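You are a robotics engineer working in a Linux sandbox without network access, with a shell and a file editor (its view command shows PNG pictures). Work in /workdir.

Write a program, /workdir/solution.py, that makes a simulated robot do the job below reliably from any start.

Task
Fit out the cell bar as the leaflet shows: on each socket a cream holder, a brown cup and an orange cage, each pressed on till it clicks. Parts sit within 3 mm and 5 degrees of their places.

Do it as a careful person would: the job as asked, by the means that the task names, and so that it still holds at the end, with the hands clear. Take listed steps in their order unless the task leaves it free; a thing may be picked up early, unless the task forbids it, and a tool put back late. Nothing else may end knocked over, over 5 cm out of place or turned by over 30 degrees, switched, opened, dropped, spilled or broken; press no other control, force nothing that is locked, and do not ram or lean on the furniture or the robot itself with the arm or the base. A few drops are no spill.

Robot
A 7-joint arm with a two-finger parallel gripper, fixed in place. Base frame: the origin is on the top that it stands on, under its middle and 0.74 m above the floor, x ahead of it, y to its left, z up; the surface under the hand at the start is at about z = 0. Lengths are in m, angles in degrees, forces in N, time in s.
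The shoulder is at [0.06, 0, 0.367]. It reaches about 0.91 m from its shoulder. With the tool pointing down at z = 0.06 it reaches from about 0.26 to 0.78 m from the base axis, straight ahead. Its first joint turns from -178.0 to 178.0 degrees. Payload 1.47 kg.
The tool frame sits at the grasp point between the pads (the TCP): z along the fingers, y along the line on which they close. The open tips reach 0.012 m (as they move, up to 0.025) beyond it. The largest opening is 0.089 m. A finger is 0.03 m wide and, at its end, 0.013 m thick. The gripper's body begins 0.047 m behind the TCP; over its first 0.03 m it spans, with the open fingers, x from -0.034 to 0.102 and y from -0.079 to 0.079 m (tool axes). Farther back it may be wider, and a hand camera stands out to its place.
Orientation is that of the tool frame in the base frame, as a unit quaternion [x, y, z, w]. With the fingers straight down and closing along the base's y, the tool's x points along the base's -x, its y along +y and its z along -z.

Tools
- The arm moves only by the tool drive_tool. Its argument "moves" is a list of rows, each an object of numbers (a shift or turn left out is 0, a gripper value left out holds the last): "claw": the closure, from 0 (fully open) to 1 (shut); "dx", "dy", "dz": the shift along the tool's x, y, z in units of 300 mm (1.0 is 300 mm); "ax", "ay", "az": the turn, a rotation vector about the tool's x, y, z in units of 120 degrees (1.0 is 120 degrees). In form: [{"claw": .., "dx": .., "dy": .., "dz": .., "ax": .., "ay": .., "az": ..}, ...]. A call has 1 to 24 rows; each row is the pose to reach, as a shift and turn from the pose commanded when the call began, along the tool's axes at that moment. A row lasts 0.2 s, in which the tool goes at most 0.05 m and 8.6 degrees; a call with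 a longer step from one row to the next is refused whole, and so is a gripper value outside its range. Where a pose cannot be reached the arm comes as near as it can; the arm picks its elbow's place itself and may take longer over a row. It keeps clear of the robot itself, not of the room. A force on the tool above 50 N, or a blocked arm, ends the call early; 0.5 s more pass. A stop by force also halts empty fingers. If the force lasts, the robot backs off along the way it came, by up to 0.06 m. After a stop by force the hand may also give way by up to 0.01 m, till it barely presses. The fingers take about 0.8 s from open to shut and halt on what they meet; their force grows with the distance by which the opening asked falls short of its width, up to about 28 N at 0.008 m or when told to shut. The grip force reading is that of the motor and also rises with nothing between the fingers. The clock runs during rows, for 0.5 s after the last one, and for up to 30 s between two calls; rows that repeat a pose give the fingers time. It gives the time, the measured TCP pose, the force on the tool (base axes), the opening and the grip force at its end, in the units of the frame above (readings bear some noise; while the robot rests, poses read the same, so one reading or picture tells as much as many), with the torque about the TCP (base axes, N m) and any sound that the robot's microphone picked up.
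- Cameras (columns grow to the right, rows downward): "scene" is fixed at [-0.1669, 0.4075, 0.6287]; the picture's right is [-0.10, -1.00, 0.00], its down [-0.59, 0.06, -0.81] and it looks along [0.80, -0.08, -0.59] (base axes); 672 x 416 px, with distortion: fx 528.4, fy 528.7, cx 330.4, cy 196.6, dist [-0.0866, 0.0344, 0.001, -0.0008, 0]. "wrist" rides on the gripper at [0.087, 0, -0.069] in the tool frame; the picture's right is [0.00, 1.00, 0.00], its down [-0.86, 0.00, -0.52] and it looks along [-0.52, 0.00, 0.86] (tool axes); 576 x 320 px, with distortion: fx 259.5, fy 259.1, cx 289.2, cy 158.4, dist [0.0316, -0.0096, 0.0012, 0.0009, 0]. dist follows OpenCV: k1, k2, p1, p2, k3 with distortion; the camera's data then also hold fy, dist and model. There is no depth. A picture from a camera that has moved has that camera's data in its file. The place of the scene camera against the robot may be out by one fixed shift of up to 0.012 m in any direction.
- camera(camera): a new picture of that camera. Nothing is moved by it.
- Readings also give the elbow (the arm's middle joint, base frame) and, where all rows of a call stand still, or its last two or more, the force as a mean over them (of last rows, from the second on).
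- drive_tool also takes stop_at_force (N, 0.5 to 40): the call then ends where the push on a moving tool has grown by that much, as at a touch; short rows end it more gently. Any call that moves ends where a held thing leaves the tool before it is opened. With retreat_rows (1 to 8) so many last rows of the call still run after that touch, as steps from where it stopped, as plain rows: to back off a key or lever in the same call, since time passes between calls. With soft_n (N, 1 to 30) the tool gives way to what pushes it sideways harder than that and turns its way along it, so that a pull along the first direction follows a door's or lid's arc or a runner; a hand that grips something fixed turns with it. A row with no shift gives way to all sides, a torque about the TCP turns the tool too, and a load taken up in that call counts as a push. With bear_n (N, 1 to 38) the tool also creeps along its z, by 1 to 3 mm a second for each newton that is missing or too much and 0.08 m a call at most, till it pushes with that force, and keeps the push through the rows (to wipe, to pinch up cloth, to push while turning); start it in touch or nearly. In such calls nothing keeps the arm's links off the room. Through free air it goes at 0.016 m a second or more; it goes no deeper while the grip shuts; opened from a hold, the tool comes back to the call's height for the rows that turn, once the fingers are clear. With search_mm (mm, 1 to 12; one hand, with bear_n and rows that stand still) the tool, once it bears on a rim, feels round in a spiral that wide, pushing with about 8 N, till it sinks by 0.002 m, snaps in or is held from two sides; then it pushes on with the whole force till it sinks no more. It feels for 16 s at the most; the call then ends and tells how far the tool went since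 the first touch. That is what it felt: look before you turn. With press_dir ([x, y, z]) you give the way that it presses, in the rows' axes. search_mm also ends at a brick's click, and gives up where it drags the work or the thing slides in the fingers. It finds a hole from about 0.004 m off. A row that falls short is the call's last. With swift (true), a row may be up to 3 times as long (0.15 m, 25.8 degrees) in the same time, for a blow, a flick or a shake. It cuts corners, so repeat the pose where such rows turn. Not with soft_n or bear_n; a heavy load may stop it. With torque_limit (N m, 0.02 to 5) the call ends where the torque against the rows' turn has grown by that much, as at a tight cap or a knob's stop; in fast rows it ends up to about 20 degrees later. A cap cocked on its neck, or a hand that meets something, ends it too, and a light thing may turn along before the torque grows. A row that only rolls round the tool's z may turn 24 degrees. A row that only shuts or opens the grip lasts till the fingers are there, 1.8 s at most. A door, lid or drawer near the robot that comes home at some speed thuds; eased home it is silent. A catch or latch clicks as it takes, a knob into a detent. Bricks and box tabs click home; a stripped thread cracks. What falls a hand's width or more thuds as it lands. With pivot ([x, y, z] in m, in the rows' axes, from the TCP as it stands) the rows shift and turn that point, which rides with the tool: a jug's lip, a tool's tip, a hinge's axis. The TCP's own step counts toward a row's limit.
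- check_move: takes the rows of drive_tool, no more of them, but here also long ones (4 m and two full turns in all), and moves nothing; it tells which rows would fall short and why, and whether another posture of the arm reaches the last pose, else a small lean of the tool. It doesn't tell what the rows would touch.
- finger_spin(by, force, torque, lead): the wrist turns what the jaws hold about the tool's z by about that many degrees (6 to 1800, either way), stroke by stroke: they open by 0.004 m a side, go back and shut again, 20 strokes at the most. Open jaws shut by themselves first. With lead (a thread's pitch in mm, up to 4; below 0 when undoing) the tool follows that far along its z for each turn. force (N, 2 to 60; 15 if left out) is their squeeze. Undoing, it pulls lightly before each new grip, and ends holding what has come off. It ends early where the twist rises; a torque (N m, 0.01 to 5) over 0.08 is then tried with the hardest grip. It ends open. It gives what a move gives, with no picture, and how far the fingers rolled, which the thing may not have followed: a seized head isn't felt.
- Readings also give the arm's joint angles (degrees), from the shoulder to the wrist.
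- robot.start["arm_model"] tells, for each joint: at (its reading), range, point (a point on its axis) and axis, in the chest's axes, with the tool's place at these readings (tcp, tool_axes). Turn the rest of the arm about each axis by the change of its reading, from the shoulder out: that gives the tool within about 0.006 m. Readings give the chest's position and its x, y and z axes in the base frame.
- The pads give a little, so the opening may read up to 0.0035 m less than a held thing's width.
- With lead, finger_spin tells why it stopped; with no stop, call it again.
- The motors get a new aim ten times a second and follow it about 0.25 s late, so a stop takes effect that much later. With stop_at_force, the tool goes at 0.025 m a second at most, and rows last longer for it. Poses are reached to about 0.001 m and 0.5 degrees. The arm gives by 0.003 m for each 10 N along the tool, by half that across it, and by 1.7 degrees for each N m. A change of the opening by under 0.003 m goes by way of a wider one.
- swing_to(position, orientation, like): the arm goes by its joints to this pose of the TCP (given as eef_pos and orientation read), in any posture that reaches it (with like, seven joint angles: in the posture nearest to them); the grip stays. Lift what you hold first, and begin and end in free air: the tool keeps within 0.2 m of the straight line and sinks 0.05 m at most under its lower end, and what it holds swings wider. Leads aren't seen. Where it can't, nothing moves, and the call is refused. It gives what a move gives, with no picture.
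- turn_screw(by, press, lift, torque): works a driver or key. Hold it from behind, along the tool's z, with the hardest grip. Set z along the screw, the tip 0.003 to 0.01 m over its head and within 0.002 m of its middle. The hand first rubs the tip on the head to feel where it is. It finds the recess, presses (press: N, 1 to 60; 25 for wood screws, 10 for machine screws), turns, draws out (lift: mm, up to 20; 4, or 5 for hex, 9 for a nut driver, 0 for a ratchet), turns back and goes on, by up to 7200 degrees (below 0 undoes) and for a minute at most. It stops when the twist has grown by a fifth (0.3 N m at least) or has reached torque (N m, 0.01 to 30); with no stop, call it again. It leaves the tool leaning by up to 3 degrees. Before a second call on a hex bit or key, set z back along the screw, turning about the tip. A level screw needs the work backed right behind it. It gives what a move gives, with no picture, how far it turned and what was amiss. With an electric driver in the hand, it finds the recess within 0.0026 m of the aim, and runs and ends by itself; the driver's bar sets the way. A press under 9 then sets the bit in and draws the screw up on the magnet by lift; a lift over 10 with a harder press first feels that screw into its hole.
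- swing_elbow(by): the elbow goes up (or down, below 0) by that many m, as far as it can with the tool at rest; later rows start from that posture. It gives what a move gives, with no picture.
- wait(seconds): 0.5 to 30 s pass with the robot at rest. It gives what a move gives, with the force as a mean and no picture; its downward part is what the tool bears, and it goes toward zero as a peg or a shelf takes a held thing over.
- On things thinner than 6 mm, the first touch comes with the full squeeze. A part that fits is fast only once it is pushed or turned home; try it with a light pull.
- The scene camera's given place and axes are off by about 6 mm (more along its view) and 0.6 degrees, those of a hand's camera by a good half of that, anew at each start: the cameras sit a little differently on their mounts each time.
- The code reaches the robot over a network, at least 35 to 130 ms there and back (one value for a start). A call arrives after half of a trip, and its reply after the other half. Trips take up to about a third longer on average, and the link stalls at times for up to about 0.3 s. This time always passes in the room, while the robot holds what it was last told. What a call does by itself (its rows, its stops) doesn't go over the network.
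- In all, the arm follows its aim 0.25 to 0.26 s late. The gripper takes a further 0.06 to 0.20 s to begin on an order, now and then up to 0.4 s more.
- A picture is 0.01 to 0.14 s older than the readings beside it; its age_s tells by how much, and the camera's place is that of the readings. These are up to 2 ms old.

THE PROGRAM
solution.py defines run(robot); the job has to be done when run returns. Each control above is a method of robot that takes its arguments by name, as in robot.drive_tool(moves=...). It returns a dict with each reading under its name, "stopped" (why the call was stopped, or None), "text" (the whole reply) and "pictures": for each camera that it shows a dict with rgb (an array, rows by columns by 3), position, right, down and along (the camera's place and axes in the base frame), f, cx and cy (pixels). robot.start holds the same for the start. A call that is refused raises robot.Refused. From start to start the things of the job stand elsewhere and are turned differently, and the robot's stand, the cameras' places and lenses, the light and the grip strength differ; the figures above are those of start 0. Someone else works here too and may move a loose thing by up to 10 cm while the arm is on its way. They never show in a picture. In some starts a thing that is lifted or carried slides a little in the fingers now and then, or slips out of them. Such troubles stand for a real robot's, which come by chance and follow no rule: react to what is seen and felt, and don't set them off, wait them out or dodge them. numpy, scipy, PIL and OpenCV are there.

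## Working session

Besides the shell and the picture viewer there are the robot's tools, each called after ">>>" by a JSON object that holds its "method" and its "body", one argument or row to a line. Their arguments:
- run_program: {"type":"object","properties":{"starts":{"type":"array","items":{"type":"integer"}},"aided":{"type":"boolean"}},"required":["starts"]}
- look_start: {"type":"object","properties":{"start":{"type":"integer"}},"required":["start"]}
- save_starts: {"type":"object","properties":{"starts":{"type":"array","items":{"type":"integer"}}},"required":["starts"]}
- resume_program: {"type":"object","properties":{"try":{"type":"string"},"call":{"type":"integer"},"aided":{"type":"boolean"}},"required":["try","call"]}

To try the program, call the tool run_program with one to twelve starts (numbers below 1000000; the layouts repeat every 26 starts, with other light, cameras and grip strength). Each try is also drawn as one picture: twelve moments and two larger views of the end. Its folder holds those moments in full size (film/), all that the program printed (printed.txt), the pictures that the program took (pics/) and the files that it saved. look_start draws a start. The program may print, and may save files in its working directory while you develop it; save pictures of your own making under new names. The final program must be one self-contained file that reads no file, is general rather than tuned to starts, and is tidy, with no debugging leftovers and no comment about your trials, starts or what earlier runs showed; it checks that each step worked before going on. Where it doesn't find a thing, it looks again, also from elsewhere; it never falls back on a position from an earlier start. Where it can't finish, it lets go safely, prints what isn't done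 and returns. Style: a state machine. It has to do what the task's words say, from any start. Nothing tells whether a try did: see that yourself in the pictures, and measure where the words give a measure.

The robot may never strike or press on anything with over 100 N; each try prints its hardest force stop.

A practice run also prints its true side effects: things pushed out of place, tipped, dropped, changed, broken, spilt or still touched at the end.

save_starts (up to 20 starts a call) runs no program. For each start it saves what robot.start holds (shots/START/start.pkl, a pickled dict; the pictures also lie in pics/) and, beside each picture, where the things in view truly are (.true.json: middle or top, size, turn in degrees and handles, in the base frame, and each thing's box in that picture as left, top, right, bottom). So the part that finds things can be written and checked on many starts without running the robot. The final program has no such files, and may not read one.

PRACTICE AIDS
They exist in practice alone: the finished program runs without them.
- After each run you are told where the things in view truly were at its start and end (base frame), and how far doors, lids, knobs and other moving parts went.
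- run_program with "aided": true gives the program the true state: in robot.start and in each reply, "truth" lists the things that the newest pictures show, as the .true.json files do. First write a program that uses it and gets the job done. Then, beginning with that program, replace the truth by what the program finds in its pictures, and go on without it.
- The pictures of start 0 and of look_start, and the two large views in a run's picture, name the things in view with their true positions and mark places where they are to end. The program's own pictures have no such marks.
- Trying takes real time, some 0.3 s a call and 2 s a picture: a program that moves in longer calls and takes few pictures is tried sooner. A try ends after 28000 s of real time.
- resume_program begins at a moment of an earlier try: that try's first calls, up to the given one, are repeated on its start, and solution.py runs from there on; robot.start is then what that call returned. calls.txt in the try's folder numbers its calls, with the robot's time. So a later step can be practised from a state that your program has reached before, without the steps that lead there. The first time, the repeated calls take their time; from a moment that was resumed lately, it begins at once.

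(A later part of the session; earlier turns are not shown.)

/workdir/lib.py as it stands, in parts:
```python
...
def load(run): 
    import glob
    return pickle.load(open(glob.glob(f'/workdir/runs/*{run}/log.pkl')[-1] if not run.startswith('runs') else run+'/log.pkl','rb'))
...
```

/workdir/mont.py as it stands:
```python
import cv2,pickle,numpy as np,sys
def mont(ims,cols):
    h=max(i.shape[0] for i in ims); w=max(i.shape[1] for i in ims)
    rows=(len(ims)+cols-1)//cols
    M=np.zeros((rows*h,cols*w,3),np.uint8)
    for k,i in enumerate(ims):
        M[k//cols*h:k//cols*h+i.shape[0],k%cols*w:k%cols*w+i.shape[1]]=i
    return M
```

```bash
cd /workdir; cat src/60_plan.py src/70_job.py exp/rec.py
```

```text
# ---------------------------------------------------------------- choosing grips

YAWS = np.arange(0, 360, 10.0)
PLAY = 0.0065             # between an open finger and the part
LEAST_ROOM = 0.0025
# The hand's tilt, where the part's axis crosses the fingertips' edge, and a cost for gripping so.
STYLES = ((0, 0, 0), (0, 0.005, 0.8), (0, -0.005, 0.8), (10, -0.004, 2), (-10, 0.004, 2), (0, 0.009, 2.5), (0, -0.009, 2.5),
          (10, -0.009, 3), (-10, 0.009, 3), (20, -0.009, 4), (-20, 0.009, 4), (30, -0.009, 6), (-30, 0.009, 6),
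          (40, -0.009, 8), (-40, 0.009, 8), (50, -0.009, 10))


@dataclass
class Grip:
    """A way to take a part: the poses at it and before it, and how the part then lies in the hand."""
    part: Part
    pose: Pose
    hover: Pose
    load: Part
    cost: float


def open_gap(kind):
    return 2 * (kind.radius + PLAY)


def upright_load(kind, tilt, crossing, clear):
    """How a standing part lies in a tilted hand whose fingertips end `clear` over its foot."""
    axis = UP @ tool_axes(0, tilt)
    height = clear + 0.0155 * abs(axis[0]) + crossing * axis[0]
    if height > kind.height - 0.005:
        return None
    return Part(kind, np.array([crossing, 0, tip_reach(2 * kind.radius)]) + axis * (kind.height / 2 - height), axis)


def lean_of(load):
    """The hand's tilt at which its load stands upright."""
    return np.degrees(np.arctan2(load.axis[0], -load.axis[2]))


def strain(joints):
    """A cost for postures near the joints' ends or with the elbow turned out."""
    angles = np.abs(np.degrees(joints))
    return angles[:, 2] / 30 + angles[:, 4] / 150 + np.maximum(angles[:, [3, 6]] - [168, 130], 0) @ [1 / 5, 1 / 30]


def scarce(room):
    """A cost that grows as the room left for the hand runs out."""
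    return np.maximum(0.010 - room, 0) ** 2 * 1e5


class Planner:
    def __init__(self, hand, world):
        self.hand, self.world = hand, world

    def carry_height(self):
        """A height for a carried part's foot that clears all parts."""
        return max([self.world.stack(k)[1] for k in range(len(SOCKETS))] + [CAGE.height]) + 0.016

    def lane(self, ends, starts, axes, gap, skip):
        """Straight runs of the open hand: the postures at their starts and ends, their room and their cost."""
        linkage = self.hand.linkage
        end_joints, reached = linkage.solve(ends, axes)
        start_joints, also = linkage.solve(starts, axes, end_joints)
        room = np.where(reached & also & (np.abs(start_joints - end_joints).max(axis=1) < 0.7), np.inf, -1.0)
        for share in (0, 0.12, 0.25, 0.45, 0.7, 1):
            live = room > LEAST_ROOM
            if live.any():
                joints = (end_joints + share * (start_joints - end_joints))[live]
                places = (ends + share * (starts - ends))[live]
                room[live] = np.minimum(room[live], self.hand.room(places, axes[live], gap, None, skip, joints))
        turn = np.degrees(np.abs(start_joints[:, 6] - self.hand.pose.joints[6]))
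        cost = scarce(room) + np.maximum(strain(start_joints), strain(end_joints)) + turn / 200
        return start_joints, end_joints, np.where(room > LEAST_ROOM, cost, np.inf)

    def sight(self, part, eyes):
        """How far the lines of sight to a part's top pass from other things."""
        top = at_height(part.centre, part.outline()[..., 2].max())
        shares = np.linspace(0.06, 1, 24)[:, None]
        return self.world.distance(top + shares * (eyes[:, None] - top), part).min(axis=1)

    def grip(self, part, load, axes, extra):
        """The best free one of these turns of the hand for taking a part so, or None."""
        ends = part.centre - axes @ load.centre
        starts = ends - axes[:, :, 2] * np.minimum(self.carry_height() / -axes[:, 2:, 2], 0.12)
        start_joints, end_joints, cost = self.lane(ends, starts, axes, open_gap(part.kind), part)
        cost += extra + 4 * (self.sight(part, starts + axes @ self.hand.eye) < 0.006)
        k = np.argmin(cost)
        if np.isfinite(cost[k]):
            return Grip(part, Pose(ends[k], axes[k], end_joints[k]), Pose(starts[k], axes[k], start_joints[k]), load, cost[k])
        return None

    def landings(self, load, foot, index=None):
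        """The free poses from which the load can go straight down onto `foot`, the best first."""
        axes = tool_axes(YAWS, lean_of(load))
        ends = foot + UP * load.kind.height / 2 - axes @ load.centre
        starts = ends + UP * (self.carry_height() - foot[2])
        joints, _, cost = self.lane(ends, starts, axes, open_gap(load.kind), index)
        return [(Pose(starts[k], axes[k], joints[k]), cost[k]) for k in np.argsort(cost) if np.isfinite(cost[k])]

    def fitting_grip(self, parts, index):
        """The best grip on any of these standing parts with which the hand can also reach the socket."""
        kind, best = parts[0].kind, None
        for tilt, crossing, extra in STYLES:
            if best and best.cost < extra + 1:
                break
            load = upright_load(kind, tilt, crossing, kind.grip)
            landings = self.landings(load, self.world.socket(index) + UP * kind.seat, index) if load else []
            for part in parts if landings else ():
                grip = self.grip(part, load, tool_axes(YAWS, tilt), extra + landings[0][1])
                if grip and (not best or grip.cost < best.cost):
                    best = grip
        return best

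    def shifting_grip(self, part):
        """The best grip for just moving a standing part elsewhere."""
        clear = part.kind.grip if part.kind is CAGE else 0.0035
        grips = [self.grip(part, load, tool_axes(YAWS, tilt), extra) for tilt, crossing, extra in STYLES
                 if (load := upright_load(part.kind, tilt, crossing, clear))]
        return min(filter(None, grips), key=lambda grip: grip.cost, default=None)

    def clearing(self, load, near):
        """A roomy place in easy reach to put the load down, or None."""
        spots = self.world.clearings
        room = self.world.distance(spots + 0.008 * UP)
        reach = np.hypot(*(spots - self.hand.linkage.shoulder)[:, :2].T)
        cost = np.linalg.norm(spots - at_height(near, 0), axis=1) + 3 * np.maximum(np.abs(reach - 0.45) - 0.12, 0)
        cost += 6 * np.maximum(0.06 - room, 0)
        order = [k for k in np.argsort(cost) if room[k] > 0.03]
        return next((spots[k] for k in order[:120:6] if self.landings(load, spots[k])), None)


# ---------------------------------------------------------------- the job

class State(Enum):
    FIND_BAR = auto()
    SURVEY = auto()
    CHOOSE = auto()
    SEARCH = auto()
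    APPROACH = auto()
    TAKE = auto()
    CARRY = auto()
    PRESS = auto()
    PUT_DOWN = auto()
    LET_GO = auto()
    INSPECT = auto()
    RECOVER = auto()
    GIVE_UP = auto()
    PARK = auto()
    DONE = auto()


class Job:
    """The state machine: each state is a method that gives the next state."""

    def __init__(self, robot):
        self.world = World()
        self.hand = Hand(robot, self.world)
        self.planner = Planner(self.hand, self.world)
        self.robot = robot
        self.level = 0            # which kind of part is being fitted
        self.grip = None          # the grip under way
        self.index = None         # the socket that its part is for; None if it is only moved
        self.foot = None          # where the held part's foot is to go
        self.setbacks = 0

    def run(self):
        state = State.FIND_BAR
        while state is not State.DONE:
            try:
                print("#%d" % len(_rec.log), state.name, end=" ")
                state = getattr(self, state.name.lower())()
            except Trouble as trouble:
                print(f"{state.name}: {trouble}")
                self.setbacks += 1
                state = State.DONE if state is State.PARK else State.GIVE_UP if self.setbacks > 5 else State.RECOVER

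    def looks(self, wishes):
        """Pictures from the vantages (target, distance, yaw) that the arm can get to."""
        pictures = []
        for wish in wishes:
            pose = self.hand.vantage(*wish)
            if pose:
                self.hand.travel(pose)
                pictures.append(self.hand.picture())
        return pictures

    def along_bar(self):
        """The bearing of the bar's end that points away from the robot."""
        bar = self.world.bar
        return bar.angle + 180 * (abs(wrap(bar.angle - bearing(bar.origin - self.hand.linkage.shoulder))) > 90)

    def find_bar(self):
        hand, world = self.hand, self.world
        scene = View(self.robot.start["pictures"]["scene"])
        world.bar = spot_bar(scene)
        world.leaflet = spot_leaflet([scene], world.bar, 0.5, np.arange(0, 360, 4))
        hand.line(at_height(hand.pose.position, max(hand.pose.position[2], 0.34)))
        if abs(np.degrees(hand.pose.joints[2])) > 20:
            hand.straighten()
        return State.SURVEY

    def survey(self):
        hand, world = self.hand, self.world
        ahead, way = self.along_bar(), -np.sign(hand.pose.joints[6])
        high = self.looks([(world.bar.origin, 0.42, ahead + way * turn) for turn in (160, 90, 0, -90)])
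        views = [hand.view(picture) for picture in high]
        bars = [bar for view in views if (bar := find_sockets(view, world.bar))]
        if len(bars) < 2:
            raise Trouble("the sockets are not to be seen")
        world.bar = Frame(np.median([bar.origin for bar in bars], axis=0), np.median([bar.angle for bar in bars]))
        hand.mount, world.bar, _ = calibrate(views, world.bar, [], hand.mount)
        leaflet = spot_leaflet(views, world.bar, 0.5, np.arange(0, 360, 4))
        if leaflet:
            world.leaflet, world.leaflet_doubt = leaflet, 0.008
        low = self.looks([(world.bar.origin + heading(ahead) * shift, 0.24, ahead + way * turn)
                          for shift, turn in ((-0.1, -90), (0.1, -90), (0.1, 90), (-0.1, 90))])
        views = [hand.view(picture) for picture in high + low]
        hand.mount, world.bar, miss = calibrate(views, world.bar, [], hand.mount)
        world.clearings = find_clearings(views, world)
        update_parts(views, world)
        print("mount", hand.mount.round(4), "miss %.2f" % miss, world.bar, [sum(p.kind is k for p in world.parts) for k in KINDS])
        return State.CHOOSE

    def choose(self):
        world, kind = self.world, KINDS[self.level]
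        bare = [k for k, count in enumerate(world.fitted) if count == self.level]
        if not bare:
            return State.INSPECT
        parts = [part for part in world.parts if part.kind is kind]
        if not parts:
            return State.SEARCH
        self.index = min(bare, key=lambda k: apart(world.socket(k), self.hand.linkage.shoulder))
        self.grip = self.planner.fitting_grip(parts, self.index)
        if not self.grip:
            self.index = None
            neighbours = sorted((p for p in world.parts if p.kind is not kind), key=lambda p: apart(p.centre, parts[0].centre))
            self.grip = next(filter(None, map(self.planner.shifting_grip, parts + neighbours[:2])), None)
        if not self.grip:
            raise Trouble(f"no way to take a {kind.name}")
        print("\n  ", self.grip.part.kind.name, self.grip.part.centre[:2].round(3), "->", self.index, "tilt %.0f cost %.1f" % (lean_of(self.grip.load), self.grip.cost), end=" ")
        return State.APPROACH

    def search(self):
        world, kind = self.world, KINDS[self.level]
        for x, y in ((0, 0.12), (0, -0.12), (-0.2, -0.12), (-0.2, 0.12), (0.2, 0.12), (0.2, -0.12)):
            target = world.bar.to_base([x, y, 0])
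            around = bearing(target - self.hand.linkage.shoulder)
            update_parts([self.hand.view(p) for p in self.looks([(target, 0.35, around, 160)])], world)
            if any(part.kind is kind for part in world.parts):
                return State.CHOOSE
        raise Trouble(f"no {kind.name} is to be seen")

    def approach(self):
        hand, grip = self.hand, self.grip
        if abs(hand.gap - open_gap(grip.part.kind)) > 0.002:
            hand.set_gap(open_gap(grip.part.kind))
        hand.travel(grip.hover)
        seen = update_parts([hand.look()], self.world)
        part = next((p for p in seen if p.kind is grip.part.kind and apart(p.centre, grip.part.centre) < 0.008), None)
        if part is None:
            print("NOT THERE")
            self.world.parts = [p for p in self.world.parts if p is not grip.part]
            return State.CHOOSE
        print("(%.1f)" % (1000 * apart(part.centre, grip.part.centre)), end=" ")
        self.grip = self.planner.grip(part, grip.load, grip.pose.axes[None], 0)
        return State.TAKE if self.grip else State.CHOOSE

    def take(self):
        hand, grip, kind = self.hand, self.grip, self.grip.part.kind
        above = grip.pose.position - 0.004 * grip.pose.axes[:, 2] + (hand.aim.position - hand.pose.position)
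        if not hand.line(above, stop_at_force=6):
            raise Trouble("the hand met something on its way down")
        hand.settle(grip.pose.position)
        self.world.parts.remove(grip.part)
        hand.set_gap(0)
        if abs(hand.gap - 2 * kind.radius) > 0.003:
            raise Trouble(f"the fingers closed to {hand.gap:.4f} m, not on a {kind.name}")
        centre = (grip.part.centre - hand.pose.position) @ hand.pose.axes
        print("gap %.1f" % (hand.gap * 1000), "load", (1000 * (centre - grip.load.centre)).round(1), end=" ")
        hand.load = Part(kind, centre * [1, 0, 1], grip.load.axis)
        if not hand.line(grip.hover.position, 0.02):
            raise Trouble(f"the lift was stopped: {hand.reply['stopped']}")
        return State.CARRY

    def carry(self):
        hand, world, load = self.hand, self.world, self.hand.load
        if self.index is None:
            self.foot = self.planner.clearing(load, hand.pose.position)
        else:
            self.foot = world.socket(self.index) + UP * load.kind.seat
        landings = [] if self.foot is None else self.planner.landings(load, self.foot, self.index)
        if not landings:
            raise Trouble(f"nowhere to put the {load.kind.name}")
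        hand.travel(landings[0][0])
        hand.look()
        if hand.gap < 2 * load.kind.radius - 0.004:
            raise Trouble(f"the {load.kind.name} has slipped out of the fingers")
        return State.PUT_DOWN if self.index is None else State.PRESS

    def lower(self, foot):
        """Brings the held part's foot down to this place."""
        hand = self.hand
        goal = foot + UP * hand.load.kind.height / 2 - hand.pose.axes @ hand.load.centre
        if not hand.line(goal + 0.003 * UP + (hand.aim.position - hand.pose.position), stop_at_force=5):
            raise Trouble(f"the {hand.load.kind.name} met something on its way down")
        hand.settle(foot + UP * hand.load.kind.height / 2 - hand.pose.axes @ hand.load.centre)

    def press(self):
        hand, kind = self.hand, self.hand.load.kind
        self.lower(at_height(self.foot, kind.meets + 0.003))
        reply = hand.drive([{}] * 24, bear_n=10, search_mm=4, press_dir=(-UP @ hand.pose.axes).tolist())
        hand.aim = hand.pose
        miss = hand.held().centre - UP * kind.height / 2 - self.foot
        print("miss", (1000 * miss).round(1), reply.get("heard"), reply.get("the tool went since the first touch"), reply["stopped"][:30], end=" ")
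        if "snap" not in reply["text"]:
            raise Trouble("no click: " + reply["text"])
        self.world.fitted[self.index] += 1
        return State.LET_GO

    def put_down(self):
        hand = self.hand
        self.lower(self.foot + 0.003 * UP)
        hand.line(hand.aim.position - 0.007 * UP, 0.001, stop_at_force=2)
        self.world.parts.append(standing(hand.load.kind, self.foot))
        return State.LET_GO

    def let_go(self):
        hand = self.hand
        hand.set_gap(open_gap(hand.load.kind))
        hand.load = None
        back = hand.aim.axes[:, 2] * (self.planner.carry_height() - self.foot[2]) / hand.aim.axes[2, 2]
        hand.line(hand.aim.position + back, 0.02)
        return State.CHOOSE

    def inspect(self):
        ahead = self.along_bar()
        way = -np.sign(self.hand.pose.joints[6])
        self.hand.set_gap(FULL_GAP)
        pictures = self.looks([(self.world.bar.origin + 0.05 * UP, 0.26, ahead + way * turn) for turn in (90, -90)])
        update_parts([self.hand.view(picture) for picture in pictures], self.world)
        self.level += 1
        return State.CHOOSE if self.level < len(KINDS) else State.PARK

    def recover(self):
        hand = self.hand
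        hand.look()
        self.robot.camera(camera="scene")
        if hand.load and hand.gap > hand.load.kind.radius:
            return State.GIVE_UP
        hand.load = None
        hand.line(at_height(hand.aim.position, max(hand.aim.position[2], 0.14)), 0.02)
        hand.set_gap(FULL_GAP)
        hand.look()
        return State.CHOOSE

    def give_up(self):
        print("not done:", self.world.fitted)
        return State.DONE

    def park(self):
        return State.DONE


def run(robot):
    Job(robot).run()


import pickle as _pickle, time as _time, io as _io, contextlib as _ctx, re as _re, traceback as _tb
class _Recorder:
    def __init__(self, robot):
        self._r = robot; self.t0 = _time.time(); self.start = robot.start; self.Refused = robot.Refused; self.log = [('start', {}, robot.start)]
    def __getattr__(self, name):
        f = getattr(self._r, name)
        def call(**kw):
            if len(self.log) > 700 or _time.time() - self.t0 > 1000:
                raise SystemExit('DEV CAP')
            try:
                rep = f(**kw)
            except self.Refused as e:
                self.log.append((name, kw, {'refused': str(e)})); raise
            self.log.append((name, kw, rep)); return rep
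        return call
_run = run
def run(robot):
    global _rec
    _rec = rec = _Recorder(robot); t = _time.time(); c = _time.process_time(); out = _io.StringIO()
    try:
        with _ctx.redirect_stdout(out):
            _run(rec)
    finally:
        _pickle.dump(rec.log, open('log.pkl', 'wb')); open('dbg.txt', 'w').write(out.getvalue())
        print('\n'.join(m[:160] for m in _re.findall(r'(?:[A-Z_]{4,}: |!!|[Nn]ot done).*', out.getvalue())[:12]))
        print('real %.0f s cpu %.0f s' % (_time.time() - t, _time.process_time() - c))
```

```bash
cd /workdir; cat lib.py t6.py summ.py calls.py show.py; ls runs; nproc; free -g
```

```text
import glob
def build(upto='99'):
    return ''.join(open(f).read() for f in sorted(glob.glob('/workdir/src/*.py')) if f.split('/')[-1][:2]<=upto)
open('/workdir/_sol.py','w').write(build())
from _sol import *
import pickle,json,time,sys,os
from mont import mont
np.set_printoptions(precision=4, suppress=True, linewidth=170)
def load(run): 
    import glob
    return pickle.load(open(glob.glob(f'/workdir/runs/*{run}/log.pkl')[-1] if not run.startswith('runs') else run+'/log.pkl','rb'))
def pics(log,cam='wrist'):
    return [(i,r['pictures'][cam]) for i,(n,k,r) in enumerate(log) if n=='camera' and cam in r['pictures']]
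KN={'cup holder':HOLDER,'cell cup':CUP,'queen cage':CAGE}
class Fake:
    Refused=Exception
    def __init__(s,start): s.start=start
def views_of(log,mount=None):
    h=Hand(Fake(log[0][2]),World()); out=[]
    if mount is not None: h.mount=mount
    for i,(n,k,r) in enumerate(log):
        if 'eef_pos' in r: h.read(r)
        if n=='camera' and 'wrist' in r['pictures']:
            v=h.view(dict(r['pictures']['wrist'],fingers=h.fingers())); v.idx=i; v.pose=h.pose; v.gap=h.gap; v.truth=r.get('truth'); out.append(v)
    return out
def truth_parts(s):
    T=[t for c in ('scene','wrist') for t in json.load(open(f'/workdir/shots/{s%26}/pics/000_{c}.true.json'))['things'] if t['name'] in KN]
    return [Part(KN[n],np.array([*c[:2],KN[n].height/2])) for n,c in {(t['name'],tuple(t['centre'])) for t in T}]
SURV={7:'007_start7',21:'007_start21',**{s:f'008_start{s}' for s in (16,19,20,24,3)}}
from lib import *
cal=pickle.load(open('cal.pkl','rb'))
for s,run in SURV.items():
    mount,(o,a),parts=cal[s]; w=World(); w.bar=Frame(o,a)
    log=load(run); V=views_of(log,mount); T=truth_parts(s)
    w.leaflet=spot_leaflet(V[:4],w.bar,.5,np.arange(0,360,4)); w.leaflet_doubt=.008
    t=time.time(); P=update_parts(V,w); print(s,len(P),'%.1fs'%(time.time()-t))
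    out=[]
    for p in P:
        d=min([apart(p.centre,q.centre) for q in T if q.kind is p.kind])
        out.append('%s%s d%.1f'%(p.kind.name[:3],'' if p.upright else ' LYING',d*1000))
    print('  ',' | '.join(out))
import re,sys,glob,numpy as np
for d in sorted(glob.glob(f'runs/{sys.argv[1]}_*')):
    try: t=open(d+'/dbg.txt').read()
    except FileNotFoundError: continue
    M=[[float(x) for x in m.split()] for m in re.findall(r'miss \[([^\]]*)\]',t)]
    M=np.array(M).reshape(-1,3)
    print(d,len(M),'miss min',M.min(0) if len(M) else '','max',M.max(0) if len(M) else '',re.findall(r'miss (0\.\d+)',t),re.findall(r'\[\d, \d, \d\]',t)[:1])
    for l in t.split('\n'):
        m=re.search(r'miss \[([^\]]*)\]',l)
        if (m and np.abs([float(x) for x in m.group(1).split()]).max()>1.5) or re.search(r'NOT THERE|[A-Z]: |!!|SEARCH|None',l): print('    ',l[:260])
from lib import *
log=load(sys.argv[1])
for i in range(int(sys.argv[2]),min(int(sys.argv[3]),len(log))):
    n,k,r=log[i]
    if n=='camera': print(i,'camera'); continue
    if 'refused' in r: print(i,n,r); continue
    ex=[l for l in r['text'].split('\n') if not l.startswith(('t:','eef_pos','orientation','force','wrist_t','finger_gap','grasp_f','joint a','elbow','chest'))]
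    print(i,n,{a:b for a,b in k.items() if a not in('moves','position','orientation','like')},r['t'],r['eef_pos'],'gap',r['finger_gap'],'F',r['force'],'j7',r['joint angles'][6],ex)
from lib import *
log=load(sys.argv[1]); P=pics(log)
a,b=int(sys.argv[2]),int(sys.argv[3])
ims=[]
for i,p in P[a:b]:
    im=np.asarray(p['rgb']).copy(); cv2.putText(im,str(i),(5,20),0,.6,(255,255,0),1); ims.append(im)
cv2.imwrite('v/a.png',mont(ims,int(sys.argv[4]) if len(sys.argv)>4 else 3)[...,::-1])
003_start0
004_start0
005_start0
006_start0
007_start21
007_start7
008_start16
008_start19
008_start20
008_start24
008_start3
008_start5
009_start5
010_start0
010_start13
010_start16
010_start2
010_start21
010_start7
011_start1
011_start10
011_start11
011_start3
011_start4
011_start6
011_start8
011_start9
2
               total        used        free      shared  buff/cache   available
Mem:               3           0           3           0           0           3
Swap:              0           0           0
```

View /workdir/start0/pics/000_scene.png

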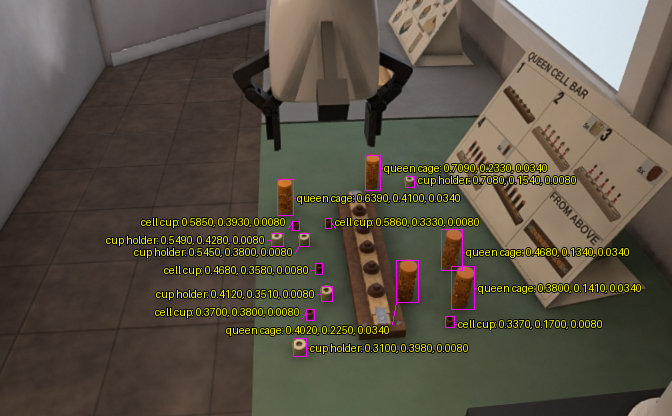

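```bash
cd /workdir; time python t6.py; python calls.py 011_start6 55 110 | cut -c1-260
```

```text
7 15 5.5s
   cag d0.6 | cag d0.9 | cag d0.7 | cag d0.6 | cag d0.6 | hol d1.3 | hol d0.8 | hol LYING d1.0 | hol LYING d1.0 | hol LYING d2.9 | cup d0.7 | cup d1.0 | cup d1.5 | cup d0.4 | cup LYING d0.3
21 15 4.4s
   cag d1.7 | cag d1.0 | cag d0.7 | cag d1.9 | cag d0.6 | hol d1.5 | hol d1.5 | hol d1.2 | hol d1.5 | hol LYING d0.4 | cup d1.5 | cup d1.1 | cup d1.2 | cup d2.2 | cup LYING d0.6
16 9 4.5s
   cag d0.4 | cag d1.1 | cag d1.1 | cag d0.8 | cag d1.5 | cup d0.3 | cup d1.0 | cup LYING d3.6 | cup d1.2
19 15 5.8s
   cag d0.4 | cag d0.8 | cag d0.7 | cag d0.3 | cag d0.9 | hol d0.9 | hol d0.4 | hol d1.1 | hol d1.1 | hol LYING d1.0 | cup d0.7 | cup d1.0 | cup LYING d1.2 | cup d0.3 | cup d0.3
20 15 5.2s
   cag d0.8 | cag d0.8 | cag d0.6 | cag d0.1 | cag d0.6 | hol LYING d1.0 | hol LYING d1.1 | hol LYING d0.3 | hol LYING d1.2 | hol LYING d0.9 | cup d0.6 | cup d1.2 | cup LYING d3.0 | cup d0.6 | cup d0.5
24 15 7.3s
   cag d0.1 | cag d0.4 | cag d0.7 | cag d0.4 | cag d0.9 | hol LYING d0.1 | hol d0.1 | hol LYING d1.2 | hol d0.7 | hol LYING d1.2 | cup LYING d3.5 | cup d0.6 | cup d0.2 | cup d1.0 | cup d0.8
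3 15 5.0s
   cag d1.6 | cag d1.6 | cag d1.3 | cag d1.1 | cag d0.6 | hol d0.9 | hol d1.0 | hol d2.3 | hol d1.6 | hol d1.3 | cup d1.7 | cup d2.1 | cup d0.6 | cup d1.9 | cup d1.2
55 drive_tool {} 116.6 [0.6753, 0.2942, 0.0283] gap 0.0189 F [-0.2, 0.4, 0.6] j7 -34.1 ['mean force: [0.21, 0.05, 0.2]', "joints allow a turn about the tool's z of: [230.0, -160.0]"]
56 drive_tool {} 118.4 [0.6761, 0.295, 0.1132] gap 0.0189 F [-0.2, -0.4, -0.6] j7 -34.0 ["joints allow a turn about the tool's z of: [230.0, -160.0]"]
57 swing_to {} 120.8 [0.4398, 0.2237, 0.1128] gap 0.0189 F [0.1, 0.2, 0.1] j7 -48.2 []
58 camera
59 drive_tool {'stop_at_force': 5} 123.1 [0.4415, 0.2245, 0.0775] gap 0.0189 F [-0.5, 0.4, 0.1] j7 -48.2 ["joints allow a turn about the tool's z of: [270.0, -170.0]"]
60 drive_tool {} 124.1 [0.4401, 0.224, 0.0738] gap 0.0189 F [-0.8, -0.4, 0.7] j7 -48.1 ["joints allow a turn about the tool's z of: [270.0, -170.0]"]
61 drive_tool {'bear_n': 10, 'search_mm': 4, 'press_dir': [-0.0015352727411023735, -0.0012830636597739524, 0.9999979983406243]} 127.9 [0.4401, 0.2248, 0.0641] gap 0.0189 F [-0.1, 0.1, 0.2] j7 -47.9 ['mean force: [-1.55, -0.73, 6.28]', "joints allow a turn abou
62 drive_tool {} 129.1 [0.4401, 0.2248, 0.064] gap 0.0315 F [0.4, 0.0, -0.2] j7 -47.9 ['mean force: [-0.28, -0.1, 0.08]', "joints allow a turn about the tool's z of: [270.0, -170.0]"]
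63 drive_tool {} 130.5 [0.4393, 0.2259, 0.112] gap 0.0315 F [-0.9, 0.0, -0.2] j7 -48.0 ["joints allow a turn about the tool's z of: [270.0, -170.0]"]
64 swing_to {} 133.0 [0.2024, 0.2152, 0.1123] gap 0.0315 F [-0.1, 0.2, 0.9] j7 15.2 []
65 camera
66 drive_tool {'stop_at_force': 6} 137.2 [0.2037, 0.2144, 0.0332] gap 0.0315 F [-0.8, 0.6, 0.2] j7 18.7 ["joints allow a turn about the tool's z of: [160.0, -130.0]"]
67 drive_tool {} 138.2 [0.2023, 0.2152, 0.0281] gap 0.0315 F [-1.2, -0.9, -0.1] j7 18.9 ["joints allow a turn about the tool's z of: [160.0, -130.0]"]
68 drive_tool {} 139.5 [0.2022, 0.2151, 0.0281] gap 0.0188 F [-0.2, 0.2, 0.5] j7 18.9 ['mean force: [0.05, 0.01, 0.01]', "joints allow a turn about the tool's z of: [160.0, -130.0]"]
69 drive_tool {} 141.3 [0.2011, 0.214, 0.1119] gap 0.0188 F [0.0, 0.8, 0.2] j7 14.4 ["joints allow a turn about the tool's z of: [170.0, -240.0]"]
70 swing_to {} 144.0 [0.4899, 0.2259, 0.1119] gap 0.0051 F [0.2, 0.7, 0.4] j7 18.0 []
71 camera
72 camera
73 camera
74 drive_tool {} 146.2 [0.4912, 0.2251, 0.1397] gap 0.0051 F [-0.5, 0.3, 0.8] j7 17.8 ["joints allow a turn about the tool's z of: [200.0, -230.0]"]
75 drive_tool {} 147.9 [0.4912, 0.2252, 0.1397] gap 0.0888 F [0.1, 0.0, 0.5] j7 17.8 ['mean force: [-0.11, -0.14, -0.23]', "joints allow a turn about the tool's z of: [200.0, -230.0]", 'heard: thud']
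76 camera
77 drive_tool {} 150.4 [0.4912, 0.2252, 0.1397] gap 0.032 F [-0.6, 0.3, 0.6] j7 17.8 ['mean force: [-0.17, -0.1, -0.19]', "joints allow a turn about the tool's z of: [200.0, -230.0]"]
78 swing_to {} 152.7 [0.3777, 0.1674, 0.1123] gap 0.032 F [0.5, 0.3, 0.0] j7 -61.4 []
79 camera
80 drive_tool {'stop_at_force': 6} 156.9 [0.3791, 0.169, 0.0321] gap 0.032 F [-0.1, 0.1, -0.9] j7 -58.9 ["joints allow a turn about the tool's z of: [290.0, -160.0]"]
81 drive_tool {} 157.9 [0.3777, 0.1687, 0.0285] gap 0.032 F [-0.2, -0.2, -0.4] j7 -58.8 ["joints allow a turn about the tool's z of: [290.0, -160.0]"]
82 drive_tool {} 159.1 [0.3777, 0.1687, 0.0285] gap 0.0186 F [0.0, 0.2, 0.7] j7 -58.8 ['mean force: [-0.16, -0.04, 0.2]', "joints allow a turn about the tool's z of: [290.0, -160.0]"]
83 drive_tool {} 160.9 [0.379, 0.1697, 0.1126] gap 0.0186 F [0.1, 0.6, -0.1] j7 -60.6 ["joints allow a turn about the tool's z of: [280.0, -120.0]"]
84 swing_to {} 162.4 [0.4905, 0.2202, 0.112] gap 0.0186 F [-0.7, 0.1, -0.7] j7 -62.6 []
85 camera
86 drive_tool {'stop_at_force': 5} 164.7 [0.49, 0.2201, 0.078] gap 0.0186 F [0.6, 0.7, 0.7] j7 -62.4 ["joints allow a turn about the tool's z of: [280.0, -150.0]"]
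87 drive_tool {} 165.7 [0.4903, 0.2199, 0.0747] gap 0.0186 F [0.5, 0.0, -0.4] j7 -62.4 ["joints allow a turn about the tool's z of: [280.0, -150.0]"]
88 drive_tool {'bear_n': 10, 'search_mm': 4, 'press_dir': [0.0, -0.0028288486545963794, 0.9999959987996401]} 169.6 [0.4899, 0.2206, 0.066] gap 0.0186 F [0.4, 0.4, 0.6] j7 -62.2 ['mean force: [-1.78, -0.74, 5.97]', "joints allow a turn about the tool's z of: [2
89 drive_tool {} 170.8 [0.4899, 0.2206, 0.0659] gap 0.0314 F [0.5, 0.4, 0.0] j7 -62.2 ['mean force: [0.03, 0.32, -0.03]', "joints allow a turn about the tool's z of: [280.0, -150.0]"]
90 drive_tool {} 172.2 [0.4896, 0.2195, 0.1148] gap 0.0314 F [-0.3, -0.4, 0.5] j7 -62.3 ["joints allow a turn about the tool's z of: [280.0, -150.0]"]
91 swing_to {} 174.4 [0.4469, 0.3517, 0.2475] gap 0.0314 F [-0.7, 0.4, 0.7] j7 0.0 []
92 camera
93 swing_to {} 178.9 [0.6659, 0.1722, 0.1125] gap 0.0314 F [-0.2, 0.3, 0.1] j7 -34.4 []
94 camera
95 drive_tool {'stop_at_force': 6} 183.2 [0.6657, 0.1747, 0.0314] gap 0.0314 F [0.1, -0.5, 0.5] j7 -34.1 ["joints allow a turn about the tool's z of: [240.0, -170.0]"]
96 drive_tool {} 184.2 [0.6661, 0.1754, 0.0292] gap 0.0314 F [-1.3, 0.7, 0.4] j7 -34.0 ["joints allow a turn about the tool's z of: [240.0, -170.0]"]
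97 drive_tool {} 185.2 [0.666, 0.1753, 0.028] gap 0.0314 F [0.8, 0.3, -0.8] j7 -34.0 ["joints allow a turn about the tool's z of: [240.0, -170.0]"]
98 drive_tool {} 186.4 [0.6661, 0.1754, 0.0283] gap 0.0162 F [-0.2, 0.1, 0.1] j7 -34.0 ['mean force: [-0.08, 0.1, 0.46]', "joints allow a turn about the tool's z of: [240.0, -170.0]"]
99 drive_tool {} 188.2 [0.6657, 0.1756, 0.1114] gap 0.0162 F [-0.2, -0.5, 0.4] j7 -33.8 ["joints allow a turn about the tool's z of: [240.0, -160.0]"]
100 swing_to {} 190.0 [0.5322, 0.222, 0.1123] gap 0.0162 F [-0.2, -0.3, 0.4] j7 4.8 []
101 camera
102 drive_tool {'stop_at_force': 5} 192.3 [0.5323, 0.2235, 0.0773] gap 0.0162 F [0.3, -0.6, -0.1] j7 4.9 ["joints allow a turn about the tool's z of: [210.0, -220.0]"]
103 drive_tool {} 193.3 [0.5323, 0.2217, 0.0743] gap 0.0162 F [0.2, -0.3, 0.3] j7 4.7 ["joints allow a turn about the tool's z of: [210.0, -220.0]"]
104 drive_tool {'bear_n': 10, 'search_mm': 4, 'press_dir': [-0.0016211845441742804, -0.0023168346321800135, 0.9999960020109886]} 210.7 [0.5368, 0.2246, 0.0705] gap 0.0162 F [-0.9, 3.5, 7.0] j7 5.4 ['mean force: [-0.3, -0.41, 7.73]', "joints allow a turn about 
real	1m0.463s
user	0m57.676s
sys	0m2.364s
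```

```bash
cd /workdir; cat src_v1/46_find.py; diff src/20_view.py src_v1/20_view.py; cat mont.py; ls exp
```

```text
# ---------------------------------------------------------------- finding the loose parts

def unit(vectors):
    return vectors / (np.linalg.norm(vectors, axis=-1, keepdims=True) + 1e-12)


def contour(view, kind, centres, axes):
    """For parts placed so: points on their outlines as this view sees them, and the outward ways."""
    ray = unit(centres - view.eye)
    side = unit(np.cross(ray, axes) + 1e-9)
    lengthwise = np.cross(side, ray)
    turns = np.radians([0, 30, 60, 88, -30, -60, -88])
    outward = np.cos(turns)[:, None] * lengthwise[:, None] + np.sin(turns)[:, None] * side[:, None]
    radial = unit(outward - np.sum(outward * axes[:, None], -1, keepdims=True) * axes[:, None])
    half = axes[:, None] * kind.height / 2
    top, foot = half + kind.radius * radial, -half - kind.rings[0][1] * radial
    flank = np.array([-0.2, 0.4])[:, None] * half + kind.radius * side[:, None]
    points = np.concatenate([top, foot, flank, flank - 2 * kind.radius * side[:, None]], axis=1)
    ways = np.concatenate([outward, -outward] + [s * side[:, None] for s in (1, 1, -1, -1)], axis=1)
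    return centres[:, None] + points, ways


def likeness(views, kind, centres, axes):
    """How well parts placed so match the pictures (1 at best), and in how many they show."""
    total, count = np.zeros(len(centres)), np.zeros(len(centres))
    for view in views:
        points, ways = contour(view, kind, centres, axes)
        margin = (0.0012 + 1.2 * np.linalg.norm(centres - view.eye, axis=1) / view.focal[0])[:, None, None]
        core = 0.7 * centres[:, None] + 0.3 * points[:, ::2]
        inner = view.sample(view.tint(kind), np.concatenate([points - margin * ways, core], axis=1))
        outer = view.sample((view.table + 1 - view.tint(kind)) / 2, points + margin * ways)
        seen = np.minimum(np.mean(~np.isnan(inner), axis=1), np.mean(~np.isnan(outer), axis=1))
        score = sum(np.nansum(a, axis=1) / np.maximum(np.sum(~np.isnan(a), axis=1), 1) for a in (inner, outer)) - 1
        total += np.where(seen > 0.65, score, 0)
        count += seen > 0.65
    return total / np.maximum(count, 1), count


def tinted_spots(views, kind, z, step):
    """Places at height z that have the kind's colour in most pictures that show them."""
    spots = []
    for view in views:
        rows, columns = np.nonzero((view.tint(kind) > 0.6) & (view.covered == 0) & view.near_table)
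        if len(rows):
            spots.append(view.onto_plane(np.c_[columns, rows], z))
    if not spots:
        return np.zeros((0, 3))
    spots = np.unique(np.round(np.vstack(spots)[:, :2] / step), axis=0) * step
    spots = np.c_[spots, np.full(len(spots), z)][np.hypot(*spots.T) < 1.0][:30000]
    tints = np.array([view.sample(view.tint(kind), spots[:, None])[:, 0] for view in views])
    return spots[np.nansum(tints, axis=0) > 0.6 * np.sum(~np.isnan(tints), axis=0)]


def find_standing(views, world, kind):
    """The standing parts of a kind. Each is then marked as hiding what lies behind it."""
    centres = tinted_spots(views, kind, kind.height / 2, 0.002)
    centres = centres[(world.bar_distance(centres) > 0.5 * kind.radius) & (world.fixed_distance(centres) > 0)]
    if not len(centres):
        return []
    score, count = likeness(views, kind, centres, np.tile(UP, (len(centres), 1)))
    score *= count / (count + 0.15)
    found = []
    while score.max() > 0.5:
        part = Part(kind, centres[np.argmax(score)].copy())
        score[np.linalg.norm(centres - part.centre, axis=1) < 2 * kind.radius] = 0
        found.append(part)
    return found


def sharpen(views, part):
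    """Moves a standing part onto its edges; gives their median miss in pixels."""
    miss = np.inf
    for reach in (4, 2):
        edges = [e for view in views if len((e := part_edges(view, part, reach)).points) > 20]
        if not edges:
            return np.inf

        def misses(x, edges=edges):
            return np.concatenate([e.misses(e.points + at_height(x / 1000, 0)) - x[2] for e in edges] + [0.1 * x[:2], x[2:]])

        fit = least_squares(misses, np.zeros(3), loss="cauchy", f_scale=0.2 * reach, max_nfev=15)
        part.centre = part.centre + at_height(fit.x / 1000, 0)
        miss = float(np.median(np.abs(fit.fun)))
    return miss


def vanished(views, part):
    """Whether a picture shows bare table where the part should be."""
    core = 0.5 * (part.outline(6).reshape(1, -1, 3) + part.centre)
    return any(np.mean(view.sample(view.table, core) > 0.5) > 0.6 for view in views)


def update_parts(views, world):
    """Brings the list of loose parts up to date; gives those that these pictures show."""
    for view in views:
        world.cover_bar(view)
    old, seen = [part for part in world.parts if not vanished(views, part)], []
    for kind in (CAGE, HOLDER, CUP):
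        found = [part for part in find_standing(views, world, kind) if sharpen(views, part) < 1]
        old = [p for p in old if all(apart(p.centre, q.centre) > p.kind.radius + q.kind.radius for q in found)]
        seen += found
        for view in views:
            for part in found + [p for p in old if p.kind is kind]:
                view.cover(part.outline(), 1)
    world.parts = seen + old
    return seen


def find_clearings(views, world):
    """Places with bare table all round them."""
    grid = plane_grid(world.bar, 0.35, 0.3, 0.01, 0.0)
    table = np.max([np.nan_to_num(view.sample(view.table, grid)) for view in views], axis=0) > 0.5
    return grid[cv2.erode(table.astype(np.uint8), np.ones((9, 9), np.uint8), borderValue=0) > 0]
13a14
>         self.size = np.array(self.rgb.shape[1::-1])
33,34d33
<         self.bar = None
<         self.plain = self.table
39,49c38
<     def shape(self, points, margin):
<         """The pixels that a convex thing fills."""
<         mask = np.zeros_like(self.covered)
<         points = points.reshape(-1, 3)
<         points = points[(points - self.eye) @ self.axes[2] > 0.01]
<         if len(points):
<             hull = cv2.convexHull(self.project(points).round().astype(np.int32))
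<             cv2.polylines(cv2.fillConvexPoly(mask, hull, 1), [hull], True, 1, 2 * margin)
<         return mask
< 
<     def cover(self, points, margin):
---
>     def cover(self, points, margin=3):
51,70c40,42
<         self.covered |= self.shape(points, margin)
< 
<     def allow_for(self, bar):
<         """Takes the bar as a second ground: before it, colours have to be clearer to count."""
<         self.bar = bar
<         ground = np.any([self.shape(bar.to_base(box_skin((-x, -y, 0), (x, y, top), 0.03)), 2) for x, y, top in (BOARD, CLAMPS)], axis=0)
<         ruddy = ramp(self.red - 0.5 * self.blue, 0.6, 0.72)
<         cream = ramp(self.red, 0.33, 0.29) * ramp(self.blue, 0.13, 0.08) * ramp(self.blue, -0.3, -0.2)
<         for kind, clear in ((HOLDER, cream), (CUP, ruddy), (CAGE, ruddy)):
<             self.tints[kind] = self.tints[kind] * np.where(ground, clear, 1).astype(np.float32)
<         self.plain = self.table | ground
< 
<     def behind_bar(self, points):
<         hidden = np.zeros(points.shape[:-1], bool)
<         if self.bar:
<             local, eye = self.bar.to_local(points), self.bar.to_local(self.eye)
<             for x, y, top in (BOARD, CLAMPS[:2] + STRIP[2:]):
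<                 share = (top - local[..., 2:]) / np.maximum(eye[2] - local[..., 2:], 1e-3)
<                 hidden |= (share[..., 0] > 0.01) & np.all(np.abs(local + share * (eye - local))[..., :2] < (x, y), axis=-1)
<         return hidden
---
>         hull = cv2.convexHull(self.project(points).reshape(-1, 2).round().astype(np.int32))
>         cv2.fillConvexPoly(self.covered, hull, 1)
>         cv2.polylines(self.covered, [hull], True, 1, 2 * margin)
94a67,69
>     def inside(self, pixels, margin=0):
>         return np.all((pixels >= margin) & (pixels <= self.size - 1 - margin), axis=-1)
> 
103c78,85
<         return np.where(self.behind_bar(points), np.nan, self.pick(image, self.project(points)))
---
>         return self.pick(image, self.project(points))
> 
>     def pixel_size(self, point):
>         return float((np.asarray(point) - self.eye) @ self.axes[2]) / self.focal[0]
> 
>     def tint(self, kind):
>         """How much each pixel has the colour of a kind of part, from 0 to 1."""
>         return self.tints[kind]
163a146
>     frame.score = score
import cv2,pickle,numpy as np,sys
def mont(ims,cols):
    h=max(i.shape[0] for i in ims); w=max(i.shape[1] for i in ims)
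    rows=(len(ims)+cols-1)//cols
    M=np.zeros((rows*h,cols*w,3),np.uint8)
    for k,i in enumerate(ims):
        M[k//cols*h:k//cols*h+i.shape[0],k%cols*w:k%cols*w+i.shape[1]]=i
    return M
base.py
e1.py
e2.py
e3.py
e4.py
e5.py
rec.py
```

```bash
cd /workdir; cat > t10.py <<'E'
from lib import *
log=load('011_start6')
for i in (69,70,74,75): print(i,log[i][1] if i!=69 else '',log[i][2]['text'],'\n')
ims=[]
for i in (65,71,72,76,92,94,101):
    im=np.asarray(log[i][2]['pictures']['wrist']['rgb']).copy(); cv2.putText(im,str(i),(5,20),0,.6,(255,255,0),1); ims.append(im)
ims.append(cv2.resize(np.asarray(log[73][2]['pictures']['scene']['rgb']),(516,320)))
cv2.imwrite('v/a.png',mont(ims,2)[...,::-1])
E
python t10.py
```

```text
69  t: 141.3
eef_pos: [0.2011, 0.214, 0.1119]
orientation: [0.94, 0.342, -0.001, 0.0]
force: [0.0, 0.8, 0.2]
wrist_torque: [0.01, -0.01, 0.0]
finger_gap: 0.0188
grasp_force: 27.9
joint angles: [52.0, -8.6, 5.5, 171.9, 3.2, 16.8, 14.4]
elbow: [0.063, 0.0061, 0.6641]
joints allow a turn about the tool's z of: [170.0, -240.0]
chest position: [0.0, 0.0001, 0.367]
chest axes: [[1.0, 0.0, 0.0], [0.0, 1.0, 0.0], [0.0, 0.0, 1.0]] 

70 {'position': [0.4904967761401903, 0.22511688487562254, 0.11210037576356308], 'orientation': [0.9961946980917454, 0.08715574274765817, 0.0, 0.0], 'like': [27.58837926104265, 24.076742589107162, 7.203520691753708e-05, 125.0496634683982, 0.0017382205843947884, 30.87590933296624, 17.595884684781204]} t: 144.0
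eef_pos: [0.4899, 0.2259, 0.1119]
orientation: [0.996, 0.088, -0.001, 0.001]
force: [0.2, 0.7, 0.4]
wrist_torque: [0.01, -0.03, -0.01]
finger_gap: 0.0051
grasp_force: 25.9
joint angles: [27.1, 24.1, 0.6, 125.0, -0.5, 31.0, 18.0]
elbow: [0.2086, 0.0744, 0.6118]
chest position: [0.0, 0.0001, 0.367]
chest axes: [[1.0, 0.0, 0.0], [0.0, 1.0, 0.0], [0.0, 0.0, 1.0]] 

74 {'moves': [{'dx': 0.0, 'dy': 0.0, 'dz': -0.0464993737273949}, {'dx': 0.0, 'dy': 0.0, 'dz': -0.0929987474547898}, {'dx': 0.0, 'dy': 0.0, 'dz': -0.0929987474547898}]} t: 146.2
eef_pos: [0.4912, 0.2251, 0.1397]
orientation: [0.996, 0.088, -0.001, 0.0]
force: [-0.5, 0.3, 0.8]
wrist_torque: [0.0, 0.01, -0.02]
finger_gap: 0.0051
grasp_force: 26.0
joint angles: [26.9, 20.4, 0.7, 124.7, -0.4, 35.1, 17.8]
elbow: [0.1939, 0.0703, 0.6237]
joints allow a turn about the tool's z of: [200.0, -230.0]
chest position: [0.0, 0.0001, 0.367]
chest axes: [[1.0, 0.0, 0.0], [0.0, 1.0, 0.0], [0.0, 0.0, 1.0]] 

75 {'moves': [{'claw': 0.0}]} t: 147.9
eef_pos: [0.4912, 0.2252, 0.1397]
orientation: [0.996, 0.088, -0.001, 0.001]
force: [0.1, 0.0, 0.5]
mean force: [-0.11, -0.14, -0.23]
wrist_torque: [0.04, -0.01, -0.04]
finger_gap: 0.0888
grasp_force: 0.1
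joint angles: [26.9, 20.4, 0.7, 124.7, -0.4, 35.1, 17.8]
elbow: [0.1939, 0.0703, 0.6237]
joints allow a turn about the tool's z of: [200.0, -230.0]
chest position: [0.0, 0.0001, 0.367]
chest axes: [[1.0, 0.0, 0.0], [0.0, 1.0, 0.0], [0.0, 0.0, 1.0]]
heard: thud 
```

View /workdir/v/a.png

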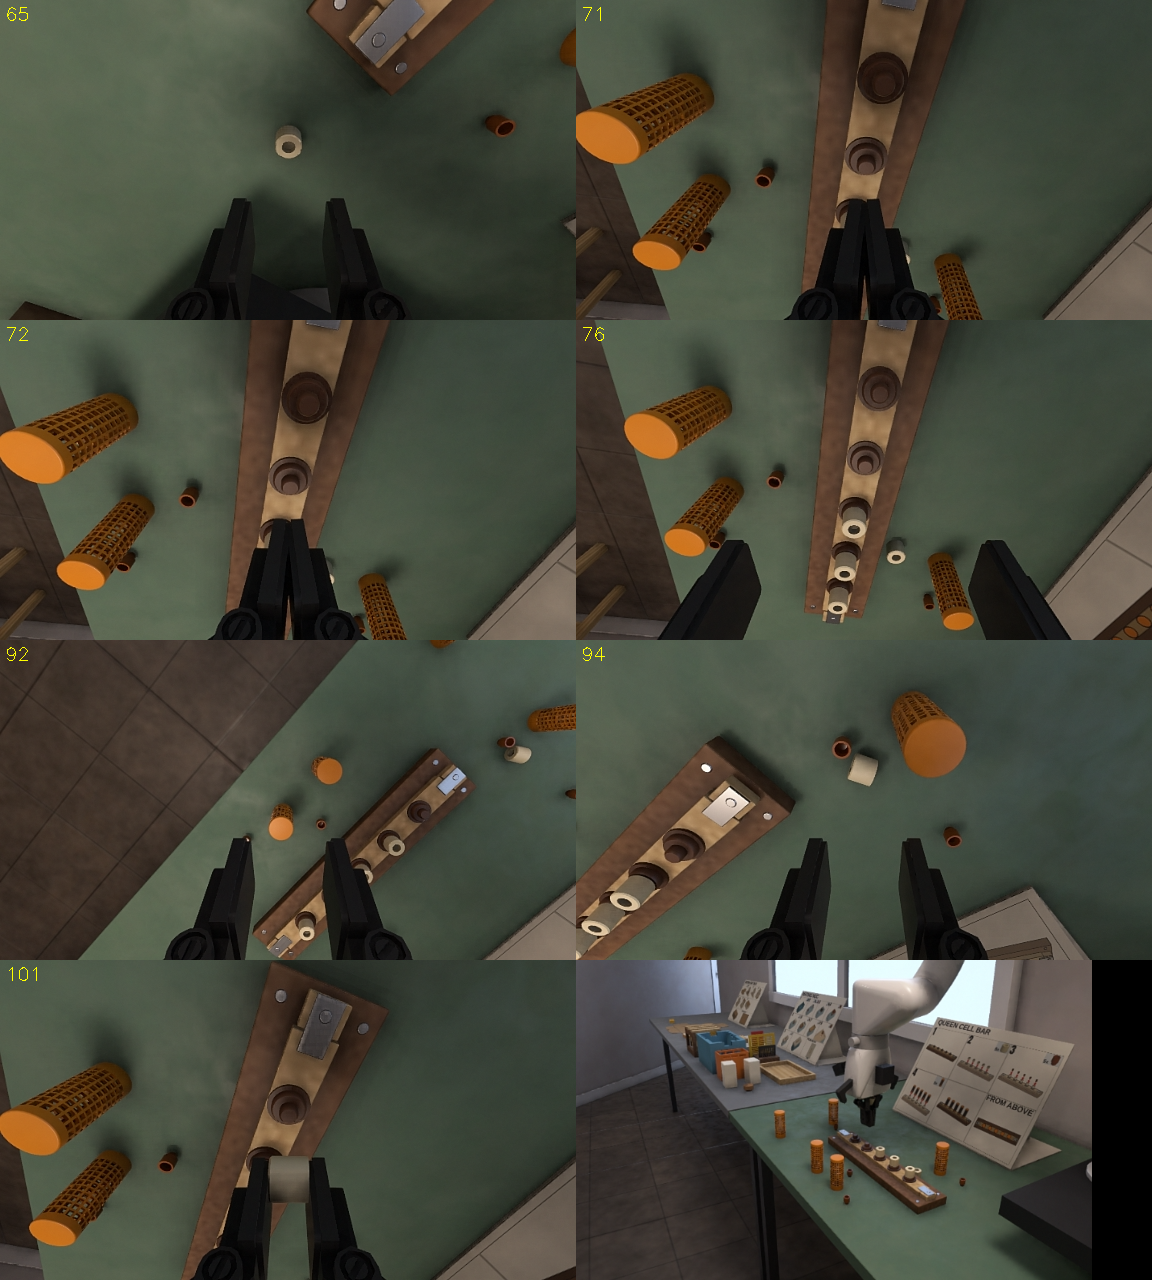

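```bash
cd /workdir; cat > t10.py <<'E'
from lib import *
log=load('011_start6')
a=np.asarray(log[73][2]['pictures']['scene']['rgb'])[120:280,290:480]
b=np.asarray(log[71][2]['pictures']['wrist']['rgb'])[160:320,190:380]
ims=[cv2.resize(x,None,fx=4,fy=4,interpolation=cv2.INTER_CUBIC) for x in (a,b)]
ims=[np.clip(255*(x/255.)**0.6,0,255).astype(np.uint8) for x in ims]
cv2.imwrite('v/a.png',mont(ims,2)[...,::-1])
import glob
for run in ['011_start1','011_start3','011_start4','011_start8','011_start9','011_start10','010_start0','010_start2','010_start13','010_start16','010_start21','010_start7']:
    L=load(run)
    print(run,[(i,r['finger_gap'],r['grasp_force']) for i,(n,k,r) in enumerate(L) if r.get('finger_gap',1)<0.009][:3],[(i,r['heard']) for i,(n,k,r) in enumerate(L) if r.get('heard') not in (None,'snap')])
E
python t10.py; ls runs/011_start6 runs/011_start6/film; sed -n 65,80p runs/011_start6/calls.txt | cut -c1-200
```

```text
011_start1 [(39, 0.0002, 22.4), (42, 0.0002, 22.6)] []
011_start3 [] []
011_start4 [(25, 0.0, 18.1), (28, 0.0, 17.9)] []
011_start8 [] []
011_start9 [] []
011_start10 [] []
010_start0 [] []
010_start2 [] []
010_start13 [(24, 0.0, 20.5), (27, 0.0, 20.5)] []
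010_start16 [] []
010_start21 [(133, 0.0001, 18.9), (136, 0.0001, 18.7)] []
010_start7 [] []
runs/011_start6:
calls.txt
dbg.txt
film
film.png
log.pkl
pics
printed.txt
solution.py

runs/011_start6/film:
00_0s.png
01_17s.png
02_40s.png
03_57s.png
04_78s.png
05_89s.png
06_109s.png
07_123s.png
08_144s.png
09_161s.png
10_190s.png
11_211s.png
65 133.1 s camera
66 137.2 s drive_tool
67 138.2 s drive_tool
68 139.5 s drive_tool
69 141.3 s drive_tool
70 144.0 s swing_to
71 144.1 s camera
72 144.2 s camera
73 144.3 s camera
74 146.2 s drive_tool
75 147.9 s drive_tool
76 148.0 s camera
77 150.4 s drive_tool
78 152.7 s swing_to
79 152.8 s camera
80 156.9 s drive_tool
```

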